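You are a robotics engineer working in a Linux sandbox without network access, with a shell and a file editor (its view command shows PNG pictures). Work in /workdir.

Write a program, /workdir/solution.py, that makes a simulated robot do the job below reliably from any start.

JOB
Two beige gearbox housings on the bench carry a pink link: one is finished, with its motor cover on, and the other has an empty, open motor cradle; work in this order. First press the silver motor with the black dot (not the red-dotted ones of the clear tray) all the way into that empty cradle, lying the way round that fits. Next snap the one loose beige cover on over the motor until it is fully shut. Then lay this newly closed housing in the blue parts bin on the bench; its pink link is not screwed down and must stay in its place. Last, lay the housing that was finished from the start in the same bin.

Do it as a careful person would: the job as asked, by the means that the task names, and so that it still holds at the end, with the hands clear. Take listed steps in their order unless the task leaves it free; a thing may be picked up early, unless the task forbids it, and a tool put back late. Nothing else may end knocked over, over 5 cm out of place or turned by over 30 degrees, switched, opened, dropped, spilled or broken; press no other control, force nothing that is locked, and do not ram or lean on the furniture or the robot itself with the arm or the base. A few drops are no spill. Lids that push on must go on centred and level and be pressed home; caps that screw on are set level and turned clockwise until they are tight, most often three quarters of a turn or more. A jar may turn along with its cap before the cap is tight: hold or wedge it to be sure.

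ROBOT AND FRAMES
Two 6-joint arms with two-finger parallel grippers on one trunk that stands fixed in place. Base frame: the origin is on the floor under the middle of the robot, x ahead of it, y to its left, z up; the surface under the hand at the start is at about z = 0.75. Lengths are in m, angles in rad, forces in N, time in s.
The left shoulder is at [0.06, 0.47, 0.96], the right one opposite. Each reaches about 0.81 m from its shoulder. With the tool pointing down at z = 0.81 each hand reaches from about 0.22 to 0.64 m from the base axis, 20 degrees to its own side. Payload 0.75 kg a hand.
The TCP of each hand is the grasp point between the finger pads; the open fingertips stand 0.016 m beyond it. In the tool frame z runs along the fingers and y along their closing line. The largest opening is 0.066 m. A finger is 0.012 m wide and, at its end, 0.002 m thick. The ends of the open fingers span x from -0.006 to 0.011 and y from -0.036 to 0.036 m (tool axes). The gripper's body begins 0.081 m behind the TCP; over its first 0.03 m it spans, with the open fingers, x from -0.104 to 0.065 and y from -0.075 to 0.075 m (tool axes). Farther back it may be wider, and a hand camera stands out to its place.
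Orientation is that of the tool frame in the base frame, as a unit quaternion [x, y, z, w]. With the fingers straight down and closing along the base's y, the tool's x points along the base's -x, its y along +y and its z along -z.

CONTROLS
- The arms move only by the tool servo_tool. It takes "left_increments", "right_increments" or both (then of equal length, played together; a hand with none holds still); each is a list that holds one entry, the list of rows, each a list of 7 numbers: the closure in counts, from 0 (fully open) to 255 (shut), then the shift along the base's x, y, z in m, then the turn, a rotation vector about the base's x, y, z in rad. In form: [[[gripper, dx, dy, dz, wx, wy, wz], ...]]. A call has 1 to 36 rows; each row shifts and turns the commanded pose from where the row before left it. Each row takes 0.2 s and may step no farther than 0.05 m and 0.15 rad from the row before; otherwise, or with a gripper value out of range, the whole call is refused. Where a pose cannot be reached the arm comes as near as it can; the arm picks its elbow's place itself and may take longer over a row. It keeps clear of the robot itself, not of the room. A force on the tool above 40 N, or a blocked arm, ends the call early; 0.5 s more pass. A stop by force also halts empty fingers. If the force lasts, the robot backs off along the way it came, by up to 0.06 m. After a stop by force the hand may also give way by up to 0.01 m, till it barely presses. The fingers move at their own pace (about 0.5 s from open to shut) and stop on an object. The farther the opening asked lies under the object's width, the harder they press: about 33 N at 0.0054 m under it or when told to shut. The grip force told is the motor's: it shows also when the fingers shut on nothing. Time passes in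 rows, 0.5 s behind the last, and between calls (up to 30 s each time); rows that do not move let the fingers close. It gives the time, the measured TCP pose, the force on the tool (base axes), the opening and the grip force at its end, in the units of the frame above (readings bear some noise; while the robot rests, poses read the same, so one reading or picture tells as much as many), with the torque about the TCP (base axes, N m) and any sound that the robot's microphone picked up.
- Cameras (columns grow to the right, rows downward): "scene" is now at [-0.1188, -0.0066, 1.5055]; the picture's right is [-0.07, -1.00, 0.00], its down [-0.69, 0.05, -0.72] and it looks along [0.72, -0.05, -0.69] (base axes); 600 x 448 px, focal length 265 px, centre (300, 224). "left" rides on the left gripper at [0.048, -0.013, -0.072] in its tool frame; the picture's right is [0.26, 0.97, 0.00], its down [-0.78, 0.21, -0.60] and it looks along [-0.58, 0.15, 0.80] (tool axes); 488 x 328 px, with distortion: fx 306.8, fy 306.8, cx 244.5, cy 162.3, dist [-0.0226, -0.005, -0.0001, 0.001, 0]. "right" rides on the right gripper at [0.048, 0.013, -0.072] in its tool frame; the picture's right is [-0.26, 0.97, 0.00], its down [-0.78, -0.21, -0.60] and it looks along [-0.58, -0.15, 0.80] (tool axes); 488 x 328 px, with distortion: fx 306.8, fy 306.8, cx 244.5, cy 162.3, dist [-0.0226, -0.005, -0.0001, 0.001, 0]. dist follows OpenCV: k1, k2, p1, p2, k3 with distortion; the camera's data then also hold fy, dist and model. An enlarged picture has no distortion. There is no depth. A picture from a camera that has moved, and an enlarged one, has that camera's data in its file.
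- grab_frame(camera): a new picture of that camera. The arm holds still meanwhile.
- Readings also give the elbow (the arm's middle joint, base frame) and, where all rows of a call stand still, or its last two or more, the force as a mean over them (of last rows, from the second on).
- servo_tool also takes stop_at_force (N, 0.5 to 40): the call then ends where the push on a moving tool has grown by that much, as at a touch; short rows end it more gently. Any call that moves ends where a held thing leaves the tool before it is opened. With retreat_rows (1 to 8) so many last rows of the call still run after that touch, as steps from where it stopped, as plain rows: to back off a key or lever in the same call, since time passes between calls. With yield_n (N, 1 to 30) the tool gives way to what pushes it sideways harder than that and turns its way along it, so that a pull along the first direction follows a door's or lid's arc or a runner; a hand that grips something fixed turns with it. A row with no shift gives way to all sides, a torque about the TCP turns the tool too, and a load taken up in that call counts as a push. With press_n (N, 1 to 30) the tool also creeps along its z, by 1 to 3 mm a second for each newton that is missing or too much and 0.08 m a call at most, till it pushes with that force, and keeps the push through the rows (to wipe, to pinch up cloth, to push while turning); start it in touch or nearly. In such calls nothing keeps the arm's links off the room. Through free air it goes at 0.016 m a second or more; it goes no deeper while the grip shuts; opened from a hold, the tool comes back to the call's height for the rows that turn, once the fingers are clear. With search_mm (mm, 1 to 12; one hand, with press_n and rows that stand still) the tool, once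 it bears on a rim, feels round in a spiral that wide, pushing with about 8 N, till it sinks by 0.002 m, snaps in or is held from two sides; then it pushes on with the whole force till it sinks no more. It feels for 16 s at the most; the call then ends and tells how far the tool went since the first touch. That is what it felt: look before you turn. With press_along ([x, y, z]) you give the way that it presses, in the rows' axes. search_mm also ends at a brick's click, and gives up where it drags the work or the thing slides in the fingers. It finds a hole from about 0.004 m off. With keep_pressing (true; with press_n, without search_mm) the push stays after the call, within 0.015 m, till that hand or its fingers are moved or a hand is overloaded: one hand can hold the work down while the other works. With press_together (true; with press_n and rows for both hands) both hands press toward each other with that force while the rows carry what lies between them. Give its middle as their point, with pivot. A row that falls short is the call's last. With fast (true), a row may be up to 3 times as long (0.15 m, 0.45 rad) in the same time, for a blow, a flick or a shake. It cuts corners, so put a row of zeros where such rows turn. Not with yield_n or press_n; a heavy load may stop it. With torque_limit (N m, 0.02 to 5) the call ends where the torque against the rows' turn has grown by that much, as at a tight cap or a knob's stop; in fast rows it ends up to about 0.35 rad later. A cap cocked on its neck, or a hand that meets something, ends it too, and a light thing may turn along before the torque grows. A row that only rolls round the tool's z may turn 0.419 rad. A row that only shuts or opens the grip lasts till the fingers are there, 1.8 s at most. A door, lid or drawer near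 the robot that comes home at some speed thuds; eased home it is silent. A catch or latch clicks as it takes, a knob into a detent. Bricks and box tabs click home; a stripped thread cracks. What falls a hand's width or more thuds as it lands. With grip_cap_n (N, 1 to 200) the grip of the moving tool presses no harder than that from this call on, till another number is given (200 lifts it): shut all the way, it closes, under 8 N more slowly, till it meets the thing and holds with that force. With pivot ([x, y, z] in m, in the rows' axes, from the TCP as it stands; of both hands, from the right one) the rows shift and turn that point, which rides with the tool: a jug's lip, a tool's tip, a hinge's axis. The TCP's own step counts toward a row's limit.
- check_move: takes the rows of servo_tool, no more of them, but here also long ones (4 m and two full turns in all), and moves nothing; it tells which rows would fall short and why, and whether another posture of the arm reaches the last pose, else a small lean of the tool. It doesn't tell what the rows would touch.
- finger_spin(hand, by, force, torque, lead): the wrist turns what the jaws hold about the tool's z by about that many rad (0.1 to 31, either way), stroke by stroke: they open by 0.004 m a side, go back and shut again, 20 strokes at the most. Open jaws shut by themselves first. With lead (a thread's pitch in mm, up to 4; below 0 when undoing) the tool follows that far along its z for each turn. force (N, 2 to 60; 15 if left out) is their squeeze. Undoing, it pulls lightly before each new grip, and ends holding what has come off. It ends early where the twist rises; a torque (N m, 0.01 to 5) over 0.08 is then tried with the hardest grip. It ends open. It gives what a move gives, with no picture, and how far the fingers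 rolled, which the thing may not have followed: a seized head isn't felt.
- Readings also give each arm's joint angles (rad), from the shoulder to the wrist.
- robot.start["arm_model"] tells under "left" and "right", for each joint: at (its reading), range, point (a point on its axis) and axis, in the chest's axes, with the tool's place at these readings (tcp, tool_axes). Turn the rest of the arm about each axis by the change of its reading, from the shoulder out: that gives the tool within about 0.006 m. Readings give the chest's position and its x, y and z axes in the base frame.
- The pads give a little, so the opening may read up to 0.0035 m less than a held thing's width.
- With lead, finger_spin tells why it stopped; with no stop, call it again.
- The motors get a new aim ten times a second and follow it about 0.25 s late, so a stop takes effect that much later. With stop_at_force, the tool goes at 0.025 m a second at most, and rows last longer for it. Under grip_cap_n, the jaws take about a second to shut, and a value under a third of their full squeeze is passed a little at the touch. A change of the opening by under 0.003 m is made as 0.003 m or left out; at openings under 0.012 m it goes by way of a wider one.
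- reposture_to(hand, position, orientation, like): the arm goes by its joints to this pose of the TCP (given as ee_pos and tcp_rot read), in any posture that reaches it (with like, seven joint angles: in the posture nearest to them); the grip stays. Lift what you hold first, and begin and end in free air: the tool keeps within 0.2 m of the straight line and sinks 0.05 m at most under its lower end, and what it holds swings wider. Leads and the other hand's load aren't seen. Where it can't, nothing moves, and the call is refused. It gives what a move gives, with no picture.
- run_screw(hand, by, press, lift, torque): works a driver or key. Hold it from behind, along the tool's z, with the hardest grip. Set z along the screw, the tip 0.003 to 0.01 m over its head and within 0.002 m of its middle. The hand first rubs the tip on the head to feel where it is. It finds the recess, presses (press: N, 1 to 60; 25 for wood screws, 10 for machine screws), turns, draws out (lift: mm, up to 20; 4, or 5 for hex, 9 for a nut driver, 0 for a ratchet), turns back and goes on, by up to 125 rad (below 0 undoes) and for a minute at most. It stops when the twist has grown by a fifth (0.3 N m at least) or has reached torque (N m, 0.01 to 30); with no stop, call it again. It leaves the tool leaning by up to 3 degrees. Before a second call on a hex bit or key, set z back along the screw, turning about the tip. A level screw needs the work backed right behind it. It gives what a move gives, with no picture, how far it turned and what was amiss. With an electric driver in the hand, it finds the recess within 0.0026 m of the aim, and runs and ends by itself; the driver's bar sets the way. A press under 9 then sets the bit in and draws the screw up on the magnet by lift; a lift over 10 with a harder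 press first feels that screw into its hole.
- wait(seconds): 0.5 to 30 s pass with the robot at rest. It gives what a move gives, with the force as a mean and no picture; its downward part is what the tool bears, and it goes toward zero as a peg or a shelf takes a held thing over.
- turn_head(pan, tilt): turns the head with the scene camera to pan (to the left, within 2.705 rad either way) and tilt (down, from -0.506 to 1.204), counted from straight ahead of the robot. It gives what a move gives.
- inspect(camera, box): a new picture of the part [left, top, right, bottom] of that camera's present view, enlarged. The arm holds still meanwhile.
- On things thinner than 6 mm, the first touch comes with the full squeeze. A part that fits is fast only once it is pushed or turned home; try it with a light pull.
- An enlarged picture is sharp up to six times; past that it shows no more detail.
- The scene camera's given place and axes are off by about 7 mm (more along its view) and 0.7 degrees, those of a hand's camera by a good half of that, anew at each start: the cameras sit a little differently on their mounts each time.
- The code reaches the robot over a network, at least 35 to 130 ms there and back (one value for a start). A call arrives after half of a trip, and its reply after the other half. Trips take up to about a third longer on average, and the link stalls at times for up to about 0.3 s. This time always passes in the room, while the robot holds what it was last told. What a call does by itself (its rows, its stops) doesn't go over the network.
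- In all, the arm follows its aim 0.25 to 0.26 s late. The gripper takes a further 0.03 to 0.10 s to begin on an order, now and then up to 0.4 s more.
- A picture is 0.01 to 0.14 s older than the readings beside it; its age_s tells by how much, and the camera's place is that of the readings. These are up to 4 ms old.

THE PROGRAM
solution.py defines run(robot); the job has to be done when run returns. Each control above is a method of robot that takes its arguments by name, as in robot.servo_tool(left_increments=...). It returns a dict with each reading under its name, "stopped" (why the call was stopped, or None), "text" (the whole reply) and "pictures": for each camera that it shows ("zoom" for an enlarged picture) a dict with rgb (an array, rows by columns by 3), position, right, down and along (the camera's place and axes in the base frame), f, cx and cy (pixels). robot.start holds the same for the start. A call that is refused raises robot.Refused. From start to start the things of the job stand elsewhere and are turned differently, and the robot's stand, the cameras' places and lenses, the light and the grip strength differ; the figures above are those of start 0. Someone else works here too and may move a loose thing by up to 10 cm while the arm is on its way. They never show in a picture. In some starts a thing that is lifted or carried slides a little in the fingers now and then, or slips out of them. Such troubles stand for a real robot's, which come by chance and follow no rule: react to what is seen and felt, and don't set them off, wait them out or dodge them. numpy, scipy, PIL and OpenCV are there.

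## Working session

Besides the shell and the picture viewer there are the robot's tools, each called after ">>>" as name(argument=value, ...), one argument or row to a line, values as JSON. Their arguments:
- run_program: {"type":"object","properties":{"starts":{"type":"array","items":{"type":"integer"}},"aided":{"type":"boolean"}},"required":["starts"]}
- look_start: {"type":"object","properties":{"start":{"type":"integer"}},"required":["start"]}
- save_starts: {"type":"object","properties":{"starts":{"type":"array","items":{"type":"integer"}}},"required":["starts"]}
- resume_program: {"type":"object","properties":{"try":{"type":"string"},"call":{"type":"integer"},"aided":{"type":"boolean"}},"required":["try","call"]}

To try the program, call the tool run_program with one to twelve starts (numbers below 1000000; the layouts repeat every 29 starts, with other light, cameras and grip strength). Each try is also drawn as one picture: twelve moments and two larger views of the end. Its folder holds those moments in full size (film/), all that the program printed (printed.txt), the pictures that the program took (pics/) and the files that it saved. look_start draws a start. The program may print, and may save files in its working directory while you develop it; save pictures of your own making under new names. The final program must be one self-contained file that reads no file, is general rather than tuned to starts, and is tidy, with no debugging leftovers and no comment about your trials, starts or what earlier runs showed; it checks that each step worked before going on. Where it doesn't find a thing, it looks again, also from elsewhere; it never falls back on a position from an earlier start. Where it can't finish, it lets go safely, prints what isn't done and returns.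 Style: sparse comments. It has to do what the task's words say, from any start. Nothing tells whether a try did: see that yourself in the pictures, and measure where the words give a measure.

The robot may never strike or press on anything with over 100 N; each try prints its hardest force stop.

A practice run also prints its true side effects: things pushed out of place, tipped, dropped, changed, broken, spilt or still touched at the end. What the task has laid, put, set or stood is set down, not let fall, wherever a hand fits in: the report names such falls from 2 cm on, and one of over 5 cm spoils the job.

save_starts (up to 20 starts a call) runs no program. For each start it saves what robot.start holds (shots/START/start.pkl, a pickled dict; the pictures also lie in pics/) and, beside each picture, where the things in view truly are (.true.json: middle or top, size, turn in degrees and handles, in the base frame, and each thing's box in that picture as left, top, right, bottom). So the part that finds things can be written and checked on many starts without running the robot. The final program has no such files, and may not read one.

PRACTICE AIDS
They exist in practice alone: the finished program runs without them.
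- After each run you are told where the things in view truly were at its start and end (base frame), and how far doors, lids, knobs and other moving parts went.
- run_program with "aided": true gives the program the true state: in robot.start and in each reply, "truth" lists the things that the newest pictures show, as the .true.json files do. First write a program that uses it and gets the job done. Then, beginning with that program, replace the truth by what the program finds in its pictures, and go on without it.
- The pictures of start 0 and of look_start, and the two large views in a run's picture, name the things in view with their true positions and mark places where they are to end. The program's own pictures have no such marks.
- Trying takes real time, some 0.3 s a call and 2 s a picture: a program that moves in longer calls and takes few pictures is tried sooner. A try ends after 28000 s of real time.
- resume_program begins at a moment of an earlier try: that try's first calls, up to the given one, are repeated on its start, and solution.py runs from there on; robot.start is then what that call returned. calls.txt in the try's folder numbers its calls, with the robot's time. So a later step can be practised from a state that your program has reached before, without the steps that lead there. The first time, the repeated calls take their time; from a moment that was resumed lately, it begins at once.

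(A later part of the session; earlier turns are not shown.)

View /workdir/v/a.png

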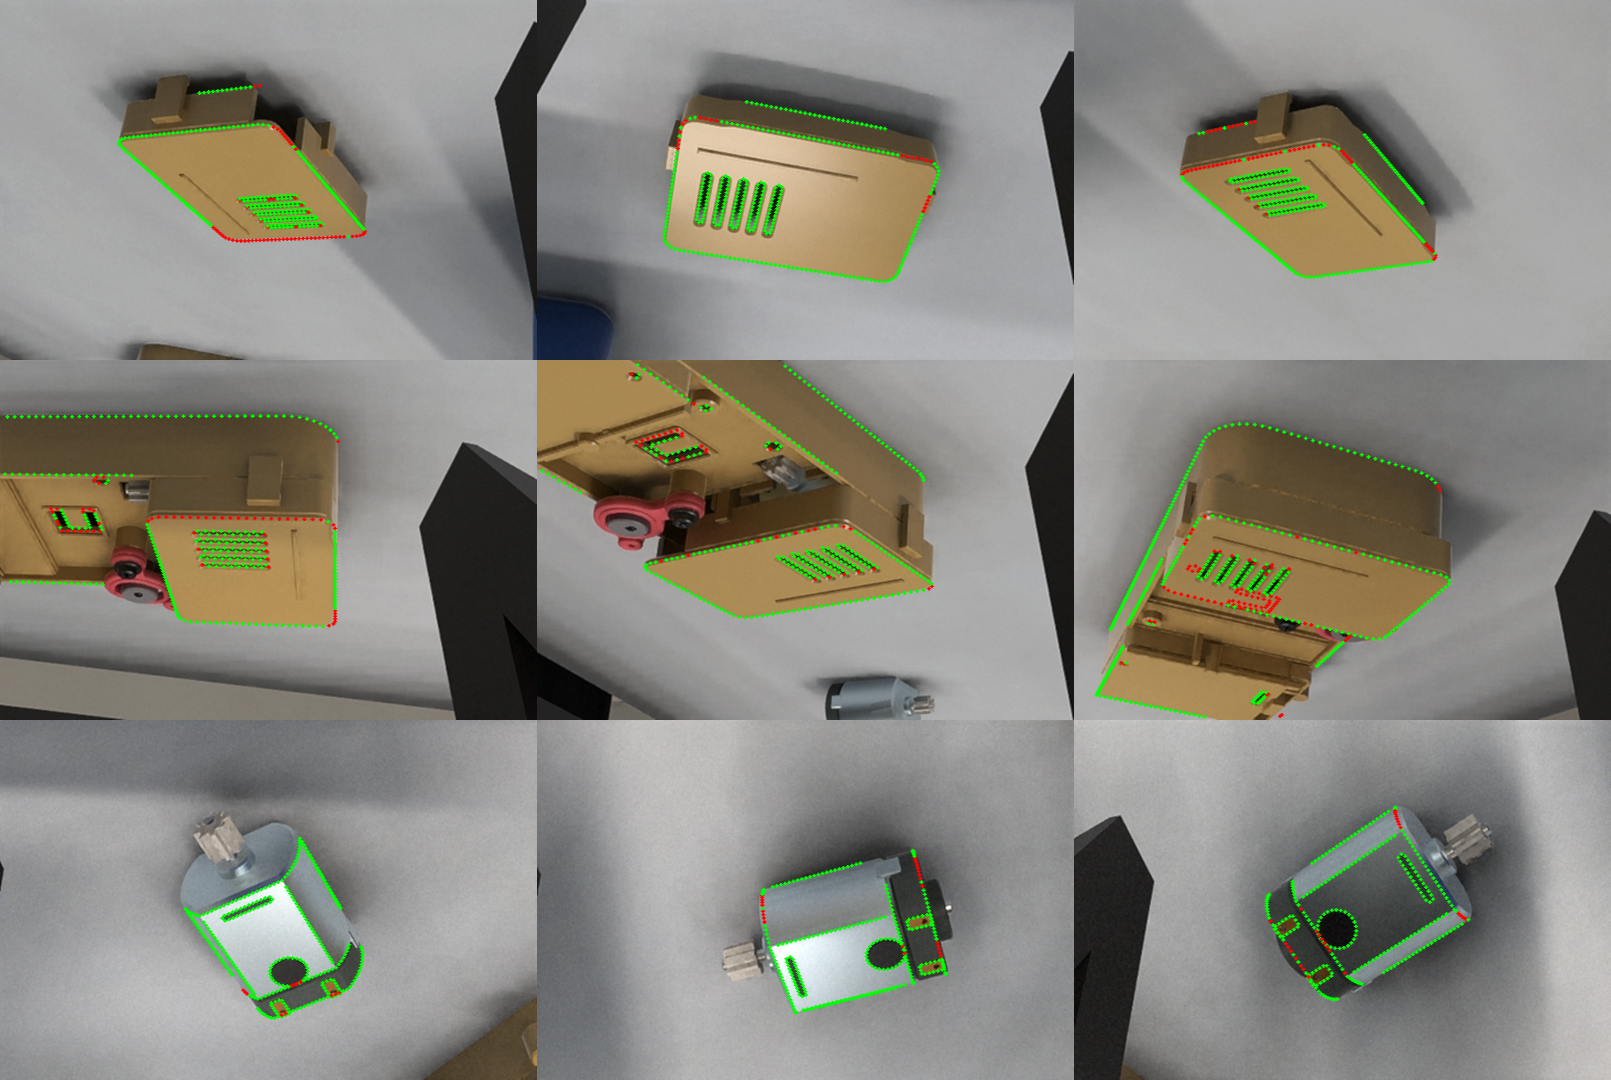

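View /workdir/v/b.png

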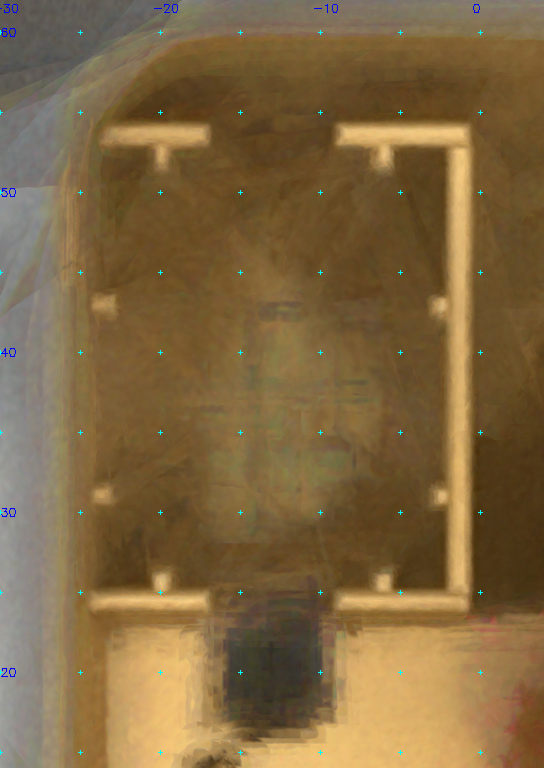

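```bash
cd /workdir; ls; cat src/a_geom.py; cat src/c_fit.py
```

```text
CP.pkl
HP.pkl
Tclosed.pkl
V_open.pkl
ba1.py
ba2.py
ba3.py
base0.py
kin.py
modeldev.py
mont.py
pics
runs
shots
showq.py
solution.py
src
start0
tab.py
truth.txt
v
vz.py
import itertools

import cv2
import numpy as np
from scipy.spatial.transform import Rotation

MM = 0.001
BENCH = 0.75
UP = np.array([0.0, 0.0, 1.0])


class Trouble(Exception):
    pass


# ---------------------------------------------------------------- poses

def rot(v):
    return cv2.Rodrigues(np.asarray(v, float))[0]


def rotvec(R):
    return Rotation.from_matrix(R[:3, :3]).as_rotvec()


def rx(a):
    c, s = np.cos(a), np.sin(a)
    return np.array([[1, 0, 0], [0, c, -s], [0, s, c]])


def ry(a):
    c, s = np.cos(a), np.sin(a)
    return np.array([[c, 0, s], [0, 1, 0], [-s, 0, c]])


def rz(a):
    c, s = np.cos(a), np.sin(a)
    return np.array([[c, -s, 0], [s, c, 0], [0, 0, 1]])


def pose(p=(0, 0, 0), R=None):
    T = np.eye(4)
    T[:3, 3] = p
    if R is not None:
        T[:3, :3] = R
    return T


def inv(T):
    return pose(-T[:3, :3].T @ T[:3, 3], T[:3, :3].T)


def apply(T, X):
    return np.asarray(X, float) @ T[:3, :3].T + T[:3, 3]


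def shifted(T, d):
    return pose(T[:3, 3] + d, T[:3, :3])


def raised(T, h):
    return shifted(T, UP * h)


def lying(x, y, yaw):
    return pose((x, y, BENCH), rz(yaw))


def yaw_of(T):
    return np.arctan2(T[1, 0] - T[0, 1], T[0, 0] + T[1, 1])


def tilt_of(T):
    return np.arccos(np.clip(T[2, 2], -1, 1))


def levelled(T):
    return lying(T[0, 3], T[1, 3], yaw_of(T))


def norm(v):
    return float(np.linalg.norm(v))


def wrap(a):
    return (a + np.pi) % (2 * np.pi) - np.pi


def frame(x, y, z):
    u, _, v = np.linalg.svd(np.column_stack([x, y, z]))
    return u @ v


def box_corners(x, y, z):
    return np.array(list(itertools.product(x, y, z)), float) * MM


# ---------------------------------------------------------------- fitting edge models to pictures

YELLOW, BRIGHT, ORANGE, CONTRAST, BLUE = range(5)


class Model:
    """Edge samples in mm. Seen from outside, an edge has the higher value of its channel on its left."""

    def __init__(self, step, hull):
        self.step, self.hull, self.parts = step, hull, []

    def edge(self, points, channel=YELLOW, face=UP, limb=False, weight=1.0):
        P = np.asarray(points, float)
        run = np.r_[0, np.cumsum(np.linalg.norm(np.diff(P, axis=0), axis=1))]
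        n = max(1, round(run[-1] / self.step))
        at = lambda s: np.column_stack([np.interp(s, run, P[:, k]) for k in range(3)])
        s = (np.arange(n) + 0.5) * run[-1] / n
        along = at(s + 0.05) - at(s - 0.05)
        along /= np.linalg.norm(along, axis=1)[:, None]
        faces = face(at(s), along) if callable(face) else np.tile(face, (n, 1))
        self.parts.append((at(s) * MM, along, faces, np.full(n, channel), np.full(n, limb), np.full(n, weight)))

    def done(self):
        self.X, self.along, self.face, self.channel, self.limb, self.weight = map(np.concatenate, zip(*self.parts))
        self.centre = self.hull.mean(0)
        return self


def outward(X, along):
    return np.cross(along, UP)


def arc(x, y, z, r, a0=0, a1=360):
    a = np.radians(np.linspace(a0, a1, 25))
    return np.column_stack([x + r * np.cos(a), y + r * np.sin(a), np.full(25, z)])


def oblong(x0, x1, y0, y1, z, r=0.01):
    P = np.vstack([arc(x1 - r, y1 - r, z, r, 0, 90), arc(x0 + r, y1 - r, z, r, 90, 180),
                   arc(x0 + r, y0 + r, z, r, 180, 270), arc(x1 - r, y0 + r, z, r, 270, 360)])
    return np.vstack([P, P[:1]])


class View:
    """An undistorted picture, white-balanced on the bench, with its camera's pose."""

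    def __init__(self, picture, camera=None, white=None):
        self.f = picture["f"]
        self.c = np.array([picture["cx"], picture["cy"]]) - 0.5
        self.T = camera if camera is not None else pose(
            picture["position"], frame(picture["right"], picture["down"], picture["along"]))
        rgb = picture["rgb"].astype(np.float32)
        self.size = np.array(rgb.shape[1::-1])
        self.white = bench_white(rgb) if white is None else white
        self.rgb = rgb / self.white
        r, g, b = self.rgb.transpose(2, 0, 1)
        self.planes = np.dstack([1.6 * (0.75 * g + 0.25 * r - b), (r + g + b) / 3, r - b, b - r])
        self.hidden = np.zeros(rgb.shape[:2], np.uint8)
        self.blurs = {}

    def project(self, X):
        Y = apply(inv(self.T), X)
        return self.c + self.f * Y[..., :2] / np.maximum(Y[..., 2:], 1e-3)

    def ray(self, uv):
        return self.T[:3, :3] @ np.r_[(np.asarray(uv) - self.c) / self.f, 1]

    def on_level(self, uv, z):
        d = self.ray(uv)
        return self.T[:3, 3] + d * (z - self.T[2, 3]) / d[2]

    def scale(self, X):
        return self.f / max(apply(inv(self.T), X)[2], 0.02)

    def outline(self, X):
        return cv2.convexHull(np.clip(self.project(X), -9000, 9000).round().astype(np.int32))

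    def mask(self, hulls, margin=0):
        m = np.zeros_like(self.hidden)
        for X in hulls:
            cv2.fillConvexPoly(m, self.outline(X), 1)
            if margin:
                cv2.polylines(m, [self.outline(X)], True, 1, max(1, int(2 * margin * self.scale(X.mean(0)))))
        return m

    def without(self, hulls, margin=0.7 * MM):
        other = object.__new__(View)
        other.__dict__.update(self.__dict__, hidden=self.hidden | self.mask(hulls, margin))
        return other

    def shows(self, uv):
        i = np.clip(uv.round().astype(int), 0, self.size - 1)
        return np.all((uv > 2) & (uv < self.size - 3), axis=-1) & (self.hidden[i[..., 1], i[..., 0]] == 0)

    def blurred(self, sigma):
        sigma = 0.7 * 1.5 ** max(0, round(np.log(max(sigma, 0.7) / 0.7) / np.log(1.5)))
        if sigma not in self.blurs:
            self.blurs[sigma] = cv2.GaussianBlur(self.planes, (0, 0), sigma)
        return self.blurs[sigma], sigma

    def colour(self, X):
        uv = self.project(X)
        return sample(self.rgb, uv[None])[0][self.shows(uv)]


def bench_white(rgb):
    px = rgb[::4, ::4].reshape(-1, 3)
    level = px.mean(1)
    grey = (np.ptp(px, axis=1) < 0.3 * level) & (level > 70)
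    if grey.sum() < 100:
        return np.full(3, 150, np.float32)
    px = px[grey]
    return np.median(px[px.mean(1) >= np.median(px.mean(1))], axis=0)


def sample(image, uv):
    uv = uv.astype(np.float32)
    return cv2.remap(image, uv[..., 0], uv[..., 1], cv2.INTER_LINEAR, borderMode=cv2.BORDER_REPLICATE)


def facing(view, model, T):
    """Samples turned to the camera: their indices, pixels and left-hand normals."""
    sight = apply(inv(T), view.T[:3, 3]) - model.X
    sight /= np.linalg.norm(sight, axis=1)[:, None]
    cos = (sight * model.face).sum(1)
    i = np.flatnonzero(np.where(model.limb, np.abs(cos) < 0.053, cos > 0.06))
    uv = view.project(apply(T, model.X[i]))
    t = view.project(apply(T, model.X[i] + 1e-4 * model.along[i])) - uv
    t /= np.linalg.norm(t, axis=1)[:, None] + 1e-12
    return i, uv, np.column_stack([t[:, 1], -t[:, 0]])


def response(change, channel):
    pick = np.array([0, 1, 2, 1, 3])[channel].reshape(-1, *[1] * (change.ndim - 1))
    g = np.take_along_axis(change, pick, -1)[..., 0]
    either = channel == CONTRAST
    g[either] = np.hypot(g[either], 1.5 * change[either][..., 2])
    return g


def match_edges(view, model, T, reach):
    i, uv, n = facing(view, model, T)
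    seen = view.shows(uv)
    i, uv, n = i[seen], uv[seen], n[seen]
    if not len(i):
        return i, uv, n, np.zeros(0)
    span = max(reach * view.scale(apply(T, model.centre)), 2.0)
    planes, sigma = view.blurred(span / 7)
    s = np.linspace(-span, span, 29)
    line = uv[:, None] + n[:, None] * s[None, :, None]
    d = n[:, None] * sigma
    g = response(sample(planes, line + d) - sample(planes, line - d), model.channel[i])
    peak = (g[:, 1:-1] >= g[:, :-2]) & (g[:, 1:-1] > g[:, 2:]) & (g[:, 1:-1] > 0.02) & view.shows(line[:, 1:-1])
    merit = np.where(peak, np.sqrt(np.abs(g[:, 1:-1])) * np.exp(-(s[1:-1] / span) ** 2), 0)
    k, rows = merit.argmax(1) + 1, np.arange(len(i))
    a, b, c = g[rows, k - 1], g[rows, k], g[rows, k + 1]
    at = s[k] + (s[1] - s[0]) * np.clip(0.5 * (a - c) / np.minimum(a - 2 * b + c, -1e-9), -1, 1)
    return i, uv + n * at[:, None], n, np.where(merit.max(1) > 0, np.clip(b / 0.1, 0, 1), 0)


class Fit:
    def __init__(self, T, score, count):
        self.T, self.score, self.count = T, score, count


def fit(views, model, T, reaches=(2.5, 1.5, 0.9, 0.6, 0.5), firm=(20, 20, 20, 0.2, 0.2, 0.5), prior=None):
    """Refines a pose. firm: how far it may stray from the prior, in mm and rad along the model's axes."""
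    prior = T if prior is None else prior
    stiff = 1 / (np.array(firm) * [MM, MM, MM, 1, 1, 1])
    about = pose(model.centre)
    score = count = 0
    for reach in np.array(reaches) * MM:
        found = [(v, *match_edges(v, model, T, reach)) for v in views]
        for _ in range(4):
            D = inv(prior @ about) @ T @ about
            H, b = np.diag(stiff ** 2), -stiff ** 2 * np.r_[D[:3, 3], rotvec(D)]
            good = total = count = 0
            for view, i, uv, n, strength in found:
                if not len(i):
                    continue
                C = inv(view.T) @ T
                Y = apply(C, model.X[i])
                k = view.f / Y[:, 2:]
                r = ((uv - view.c - k * Y[:, :2]) * n).sum(1)
                g = k * np.column_stack([n, -(n * Y[:, :2]).sum(1) / Y[:, 2]]) @ C[:3, :3]
                J = np.hstack([g, np.cross(model.X[i] - model.centre, g)])
                soft = np.maximum(0.22 * reach * k[:, 0], 0.6)
                w = model.weight[i] * strength / (1 + (r / soft) ** 2) ** 1.5 / (3 * soft) ** 2
                H += J.T @ (J * w[:, None])
                b += J.T @ (w * r)
                near = np.abs(r) < np.maximum(0.25 * MM * k[:, 0], 0.9)
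                good += (model.weight[i] * np.minimum(2 * strength, 1) * near).sum()
                total += model.weight[i].sum()
                count += len(i)
            step = np.linalg.solve(H, b)
            T = T @ about @ pose(step[:3], rot(step[3:])) @ inv(about)
            score = good / max(total, 25)
    return Fit(T, score, count)


def seek(view, model, T, span, turns, keep=3, grain=1.0):
    """Rough poses near T, slid on its level by up to span and turned by the given angles, best first."""
    centre = apply(T, model.centre)
    k = view.scale(centre)
    stride = max(1, round(grain * MM * k))
    planes, sigma = view.blurred(stride)
    gy, gx = (d[::stride, ::stride] * 2 * sigma for d in np.gradient(planes, axis=(0, 1)))
    clear = view.hidden[::stride, ::stride, None] == 0
    m = max(1, int(span * k / stride))
    gx, gy = (np.pad(d * clear, ((2 * m, 2 * m), (2 * m, 2 * m), (0, 0))) for d in (gx, gy))
    rough = []
    for turn in turns:
        S = T @ pose(model.centre, rz(turn)) @ pose(-model.centre)
        i, uv, n = facing(view, model, S)
        cell = (uv / stride).round().astype(int) + m
        usable = np.flatnonzero(np.all((cell >= 0) & (cell < np.array(gx.shape[1::-1]) - 2 * m), axis=1))
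        usable = usable[::max(1, len(usable) // 150)]
        if len(usable) < 8:
            continue
        change = np.stack([gx[y:y + 2 * m + 1, x:x + 2 * m + 1] * a + gy[y:y + 2 * m + 1, x:x + 2 * m + 1] * b
                           for (x, y), (a, b) in zip(cell[usable], n[usable].astype(np.float32))])
        g = np.tanh(response(change, model.channel[i[usable]]) / 0.12)
        total = np.tensordot(model.weight[i[usable]], g, 1) / len(usable)
        y, x = np.unravel_index(total.argmax(), total.shape)
        there = view.on_level(view.project(centre) + stride * np.array([x - m, y - m]), centre[2])
        rough.append((total.max(), shifted(S, there - centre)))
    return [S for _, S in sorted(rough, key=lambda r: -r[0])[:keep]]
```

```bash
cd /workdir; cat base0.py; cat modeldev.py; cat tab.py; cat mont.py; cat vz.py
```

```text
import numpy as np, pickle, cv2
from scipy.spatial.transform import Rotation as Rot
J=[0,1,3,4,5,6]
def rx(a): return Rot.from_euler('x',a).as_matrix()
def ry(a): return Rot.from_euler('y',a).as_matrix()
def rz(a): return Rot.from_euler('z',a).as_matrix()
DOWN=np.diag([-1.,1,-1])
L1,L2,L3,BEND=0.30594,0.3,0.2,0.19740
LO=np.array([-3.05,-1.81,0.035,-3.05,-1.83,-3.05]);HI=np.array([3.05,1.2217,3.1,3.05,2.199,3.05])
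def fk(q,s):
    A=rz(s*q[0]); b=q[1]+q[2]
    W=np.array([0.06,-0.47*s,0.96])+A@[L1*np.sin(q[1]+BEND)+L2*np.sin(b),0,L1*np.cos(q[1]+BEND)+L2*np.cos(b)]
    R=A@ry(b)@rz(s*q[3])@ry(q[4])@rz(s*q[5])
    return W+L3*R[:,2],R
def ik(p,R,s):
    d=np.array(p)-L3*R[:,2]-[0.06,-0.47*s,0.96]
    phi=np.arctan2(d[1],d[0]); D=np.linalg.norm(d)
    c=(D*D-L1*L1-L2*L2)/(2*L1*L2)
    if abs(c)>1: return None
    e=np.arccos(c); a=np.arctan2(np.hypot(d[0],d[1]),d[2])-np.arctan2(L2*np.sin(e),L1+L2*c)
    M=(rz(phi)@ry(a+e)).T@R
    return np.array([s*phi,a-BEND,e+BEND,s*np.arctan2(M[1,2],M[0,2]),np.arccos(np.clip(M[2,2],-1,1)),s*np.arctan2(M[2,1],-M[2,0])])
def ok(q,m=0.04): return q is not None and np.all(q>LO+m) and np.all(q<HI-m)
LOG=[]
class A:
    def __init__(s,robot,h):
        s.r=robot; s.h=h; s.s=1 if h=='right' else -1; s.last=robot.start; s.g=0; s.p,s.R=s.pose(); s.R=DOWN.copy()
        s.cam=np.array([0.048,0.013*s.s,-0.072]); s.al=np.array([-0.58,-0.15*s.s,0.80])
    def pose(s):
        return np.array(s.last[s.h+'_ee_pos']),Rot.from_quat(s.last[s.h+'_tcp_rot']).as_matrix()
    def path(s,poses,**k):
        rows=[]
        for p,R in poses:
            d=np.array(p)-s.p; w=Rot.from_matrix(R@s.R.T).as_rotvec()
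            n=int(max(np.linalg.norm(d)/0.04,np.linalg.norm(w)/0.14))+1
            rows+=[[float(v) for v in (s.g,*(d/n),*(w/n))] for i in range(n)]
            s.p=np.array(p,float); s.R=R
        for i in range(0,len(rows),36):
            s.last=s.r.servo_tool(**{s.h+'_increments':[rows[i:i+36]]},**k)
            if s.last['stopped']: print('STOP',s.last['stopped']); s.p,s.R=s.pose(); break
    def go(s,p,R,**k): s.path([(p,R)],**k)
    def goq(s,p,R,lift=0.0):
        q0=ik(s.p,s.R,s.s); q1=ik(p,R,s.s)
        n=int(np.abs(q1-q0).max()/0.12)+1
        P=[]
        for t in np.arange(1,n+1)/n:
            R_=fk(q0+(q1-q0)*t,s.s)[1]
            P.append((s.p+(np.array(p)-s.p)*t+[0,0,lift*np.sin(np.pi*t)],R_))
        s.path(P)
    def zoom(s,X,half,cam=None,tag=''):
        p,R=s.pose()
        right=np.array([-0.26*s.s,0.97,0]); dn=np.array([-0.78,-0.21*s.s,-0.6])
        d=R.T@(np.array(X)-p)-s.cam
        z=d@s.al; u=244.5+306.8*d@right/z; v=162.3+306.8*d@dn/z
        h=min(max(306.8*half/z,28),163); w=h*488/328
        u=np.clip(u,w,488-w); v=np.clip(v,h,328-h)
        r=s.r.inspect(camera=s.h,box=[int(u-w),int(v-h),int(u+w),int(v+h)])
        LOG.append(dict(tag=tag,hand=s.h,p=p,R=R,pic=r['pictures']['zoom'],q=s.last[s.h+'_joint angles'],width=s.last[s.h+'_width']))
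def truth(robot):
    T={}
    for t in robot.start['truth']:
        if t['name']=='motor cover' and t['centre'][2]>0.76: continue
        if 'centre' in t: T[t['name']]=(np.array(t['centre']),rz(np.radians(t['yaw'])))
    return T
exec(open('src/a_geom.py').read()); exec(open('src/c_fit.py').read())
import pickle
from scipy.optimize import least_squares
from mont import mont
HP=dict(W=25.8,rim=12.3,r=10,t=1.6,box=17.8,by=-18.4,br=3,deck=8.6,hx=-17,hy=13.6,hr=1.6,p0=-16.6,p1=-9.4,p2=17,
 u0=-4.9,u1=5.8,u2=-0.2,u3=9.2,u4=4.2,u5=2,u6=6.6,uz=8.9,s0=14.6,s1=16.8,s2=-40,s3=-29.5,lx=-23.7,ly=-30,lr=1,
 bx=7,bby=39,bz=19.2,bo=3.7,bi=2,cx=19,cy=52,cz=14.3,co=2.5,ci=1.1,w0=-1.8,w1=-0.4,wz=10.7,wy=54.9,fx=-21.2,fy=-10.4,fz=13.4,dy=24.2)
def housing(P,covered=False):
    P=type('P',(),P); m=Model(1.5,box_corners((-26,26),(-60,60),(0,18)))
    def end(z,t=0): return np.vstack([arc(P.W-P.r,60-P.r,z,P.r-t,0,90),arc(P.r-P.W,60-P.r,z,P.r-t,90,180)])
    def front(z): return np.vstack([arc(P.br-P.W,P.br-60,z,P.br,180,270),arc(P.W-P.br,P.br-60,z,P.br,270,360)])
    m.edge(np.vstack([end(0),front(0),end(0)[:1]]),face=outward)
    if not covered:
        m.edge(np.vstack([[P.W,26,P.rim],end(P.rim),[-P.W,P.by,P.rim]]))
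        m.edge(np.vstack([[P.W-P.t,27,P.rim],end(P.rim,P.t),[P.t-P.W,26,P.rim]])[::-1])
        for x,y,z,ro,ri in ((P.bx,P.bby,P.bz,P.bo,P.bi),(P.cx,P.cy,P.cz,P.co,P.ci)):
            m.edge(arc(x,y,z,ro)); m.edge(arc(x,y,z,ri)[::-1])
        m.edge([[P.w1,26,P.wz],[P.w1,P.wy,P.wz],[-8,P.wy,P.wz]]); m.edge([[P.w0,53,P.wz],[P.w0,27,P.wz]])
        m.edge([[P.p1,P.dy-1,P.deck],[P.p1,P.p2,P.deck],[P.p0,P.p2,P.deck],[P.p0,P.dy-1,P.deck]])
    else: m.edge([[-P.W,22,P.rim],[-P.W,P.by,P.rim]])
    m.edge([[P.W,P.by,P.rim],[P.W,6,P.rim]])
    m.edge(np.vstack([[-P.W,P.by,P.box],[-P.W,-60,P.box],arc(P.W-P.br,P.br-60,P.box,P.br,270,360),[P.W,-44,P.box]]))
    m.edge(arc(P.hx,P.hy,P.deck,P.hr)[::-1]); m.edge(arc(P.lx,P.ly,P.box,P.lr)[::-1]); m.edge(arc(P.fx,P.fy,P.fz,P.ci)[::-1])
    m.edge([[x,y,P.uz] for x,y in ((P.u0,P.u3),(P.u1,P.u3),(P.u1,P.u2),(P.u0,P.u2),(P.u0,P.u5),(P.u4,P.u5),(P.u4,P.u6),(P.u0,P.u6),(P.u0,P.u3))])
    m.edge(oblong(P.s0,P.s1,P.s2,P.s3,P.box)[::-1])
    return m.done()
def draw(view,model,T,s=2,reach=0.6e-3):
    im=cv2.resize(np.clip(view.rgb[:,:,::-1]*170,0,255).astype(np.uint8),None,fx=s,fy=s,interpolation=cv2.INTER_CUBIC)
    i,uv,n,st=match_edges(view,model,T,reach); p=view.project(apply(T,model.X[i]))
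    for a,b,w in zip(p,uv,st):
        good=w>0.3 and norm(a-b)<max(0.9,0.25e-3*view.scale(apply(T,model.centre)))
        cv2.circle(im,tuple((((a+0.5)*s-0.5)*8).astype(int)),10,(0,255,0) if good else (0,0,255),-1,cv2.LINE_AA,3)
    return im
def ba(groups,Ts,build,P,fixed=(),iters=4,reaches=(1.2,0.8,0.6,0.5)):
    """groups: list of lists of views; build(P,k)->model"""
    keys=[k for k in P if k not in fixed]
    for reach in reaches:
        ms=[build(P,k) for k in range(len(groups))]
        rows=[];dm={}
        for kk in keys:
            Q=dict(P); Q[kk]+=1e-5; cache={}
            for k in range(len(groups)):
                n=len(ms[k].X)
                if n not in cache:
                    m2=build(Q,k); cache[n]=(m2.X-ms[k].X)/1e-5 if len(m2.X)==n else ms[k].X*0
                dm[kk,k]=cache[n]
        Js=[];rs=[];ws=[];so=[]
        for k,g in enumerate(groups):
            for v in g:
                m=ms[k]; i,uv,n,st=match_edges(v,m,Ts[k],reach*MM)
                if not len(i): continue
                C=inv(v.T)@Ts[k]; Y=apply(C,m.X[i]); kk_=v.f/Y[:,2:]
                r=((uv-v.c-kk_*Y[:,:2])*n).sum(1)
                gg=kk_*np.column_stack([n,-(n*Y[:,:2]).sum(1)/Y[:,2]])@C[:3,:3]
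                Jm=np.zeros((len(i),len(keys)+6*len(groups)))
                for a,kk in enumerate(keys): Jm[:,a]=(gg*dm[kk,k][i]).sum(1)
                Jm[:,len(keys)+6*k:len(keys)+6*k+6]=np.hstack([gg,np.cross(m.X[i],gg)])
                Js.append(Jm);rs.append(r);ws.append(st*m.weight[i]);so.append(np.maximum(0.22*reach*MM*kk_[:,0],0.6))
        Jm=np.vstack(Js);r=np.concatenate(rs);w0=np.concatenate(ws);so=np.concatenate(so); x=np.zeros(Jm.shape[1])
        for it in range(8):
            e=r-Jm@x; w=w0/(1+(e/so)**2)**1.5
            reg=np.r_[np.full(len(keys),1.0),np.tile([1e3]*3+[10]*3,len(groups))]
            x=np.linalg.solve(Jm.T@(Jm*w[:,None])+np.diag(reg),Jm.T@(w*r))
        for a,kk in enumerate(keys): P[kk]+=x[a]
        for k in range(len(groups)):
            d=x[len(keys)+6*k:][:6]; Ts[k]=Ts[k]@pose(d[:3],rot(d[3:]))
        print(reach,'med px',np.median(np.abs(e[w0>0.3])))
    print({k:round(float(v),2) for k,v in P.items()})
CP=dict(W=26.0,D=17.4,r=3,top=12.5,sx=-19.2,sp=3.55,sw=0.8,sy0=-9.4,sy1=4.4,low=3.4,lr=10,ly=17.4,lw=26)
def cover(P,m=None,o=(0,0,0)):
    P=type('P',(),P); own=m is None; o=np.array(o)
    if own: m=Model(1.0,box_corners((-26,26),(-17.4,17.4),(3,12.5)))
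    m.edge(oblong(-P.W,P.W,-P.D,P.D,P.top,P.r)+o)
    for k in range(5):
        x=P.sx+k*P.sp; m.edge(oblong(x-P.sw,x+P.sw,P.sy0,P.sy1,P.top-0.3,0.75)[::-1]+o)
    if own:
        m.edge([[P.lw,-14,P.low],[P.lw,0,P.low]],face=outward); m.edge([[-P.lw,0,P.low],[-P.lw,-14,P.low]],face=outward)
        m.edge([[15,P.ly,P.low],[-15,P.ly,P.low]],face=outward)
    return m.done()
MP=dict(R=10,H=7.5,f=-12.5,c=7.5,b=12.5,dy=4.3,dr=2.9,sy=-10.2,sw=4,sh=0.5,tx=4.5,tw=0.95,t0=8.7,t1=12,tz=15.1,pr=2.9,p0=-20.5,p1=-15,cR=9.9,cH=7.5)
def motor(P):
    P=type('P',(),P); m=Model(0.7,box_corners((-10,10),(-12.5,12.5),(0,15)))
    top=7.5+P.H; a=np.sqrt(P.R**2-P.H**2); lim=np.arcsin(P.H/P.R)
    def section(y,R=P.R,lo=-1):
        t=np.linspace(lo*lim,lim,12); s=np.column_stack([R*np.cos(t),np.full(12,y),7.5+R*np.sin(t)])
        return np.vstack([s,s[::-1]*[-1,1,1]])
    def radial(X,al):
        n=np.cross([0,-1,0],al); return n*np.sign((n*(X-[0,0,7.5])).sum(1))[:,None]
    m.edge(arc(0,P.dy,top,P.dr)[::-1],BRIGHT,weight=2)
    m.edge(oblong(-P.sw,P.sw,P.sy-P.sh,P.sy+P.sh,top,0.4)[::-1],BRIGHT)
    for x in (-P.tx,P.tx): m.edge(oblong(x-P.tw,x+P.tw,P.t0,P.t1,P.tz),ORANGE,weight=2)
    m.edge(section(P.c,lo=0.4),BRIGHT,radial)
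    m.edge(section(P.f),CONTRAST,radial); m.edge(section(P.b,P.cR),CONTRAST,radial)
    for s in (-1,1):
        m.edge([[s*a,P.f+1,top],[s*a,P.c-1,top]],CONTRAST,weight=0.5)
        for t in np.radians(np.arange(-45,46,6)):
            n=np.array([s*np.cos(t),0,np.sin(t)]); m.edge([n*P.R+[0,P.f+1,7.5],n*P.R+[0,P.c-3,7.5]],CONTRAST,n,True,0.5)
    return m.done()
import json,pickle,numpy as np
names={}
for s in range(29):
    t=[]
    for c in ('scene','left','right'):
        t+=json.load(open(f'shots/{s}/pics/000_{c}.true.json'))['things']
    d={}
    for x in t:
        names.setdefault(x['name'],x)
        n=x['name']
        if n=='motor cover' and x['centre'][2]>0.76: continue
        if n=='pin bin' and 'top' in x: continue
        d[n]=x
    f=lambda n:('%6.3f %6.3f %5.0f'%(*d[n].get('centre',d[n].get('top'))[:2],d[n]['yaw'])) if n in d else ' '*19
    st=pickle.load(open(f'shots/{s}/start.pkl','rb'))
    print('%2d'%s,'M',f('black-dotted motor'),'| O',f('housing with a loose link'),'| C',f('closed motor housing'),'| cov',f('motor cover'),'| bin',f('pin bin'),'|',st['pictures']['scene']['position'],st['head pan, tilt'],st['chest position'], d['black-dotted motor']['foot_top_z'])
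for n,x in names.items(): print(x)
import sys,cv2,numpy as np
def mont(files,out,cols=3,scale=1):
    ims=[cv2.imread(f) if isinstance(f,str) else f for f in files]
    ims=[cv2.resize(i,None,fx=scale,fy=scale,interpolation=cv2.INTER_CUBIC if scale>1 else cv2.INTER_AREA) for i in ims]
    h=max(i.shape[0] for i in ims); w=max(i.shape[1] for i in ims)
    rows=(len(ims)+cols-1)//cols
    M=np.zeros((rows*h,cols*w,3),np.uint8)
    for k,i in enumerate(ims):
        y,x=k//cols*h,k%cols*w
        M[y:y+i.shape[0],x:x+i.shape[1]]=i
        if isinstance(files[k],str): cv2.putText(M,files[k].split('/')[-1][:-4],(x+3,y+14),0,0.5,(0,0,255),1)
    cv2.imwrite(out,M)
if __name__=='__main__':
    mont(sys.argv[4:],sys.argv[1],int(sys.argv[2]),float(sys.argv[3]))
import pickle,cv2,numpy as np
from scipy.spatial.transform import Rotation as Rot
from mont import mont
def camRt(pic):
    R=np.array([pic['right'],pic['down'],pic['along']]); u,_,v=np.linalg.svd(R); R=u@v
    return R,-R@np.array(pic['position'])
def proj(pic,R,t,X):
    Y=np.asarray(X,float)@R.T+t
    return np.stack([pic['cx']+pic['f']*Y[...,0]/Y[...,2],pic['cy']+pic['f']*Y[...,1]/Y[...,2]],-1)
def rect(pic,R,t,o,a,b,ra,rb,s,grid=5,gain=1.3):
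    """mm units; plane o + a*u + b*v ; u to the right, v up"""
    u=np.arange(ra[0]*s,ra[1]*s)/s; v=np.arange(rb[1]*s,rb[0]*s,-1)/s
    X=np.array(o)+u[None,:,None]*np.array(a)+v[:,None,None]*np.array(b)
    uv=(proj(pic,R,t,X)-0.5).astype(np.float32)
    im=cv2.remap(np.ascontiguousarray(pic['rgb'][:,:,::-1]),uv[...,0],uv[...,1],cv2.INTER_CUBIC)
    im=np.clip(im*gain,0,255).astype(np.uint8)
    if grid:
        for x in range(int(np.ceil(ra[0]/grid))*grid,int(ra[1])+1,grid):
            for y in range(int(np.ceil(rb[0]/grid))*grid,int(rb[1])+1,grid):
                cv2.drawMarker(im,(int((x-ra[0])*s),int((rb[1]-y)*s)),(255,255,0),0,5,1)
            if x%(2*grid)==0: cv2.putText(im,str(x),(int((x-ra[0])*s)-8,12),0,0.4,(255,0,0),1)
        for y in range(int(np.ceil(rb[0]/grid))*grid,int(rb[1])+1,grid):
            if y%(2*grid)==0: cv2.putText(im,str(y),(0,int((rb[1]-y)*s)+4),0,0.4,(255,0,0),1)
    return im
def objpose(pic,T):
    R,t=camRt(pic); c,Ro=T; c=np.r_[c[:2],0.75]
    return R@Ro,(R@c+t)*1000
```

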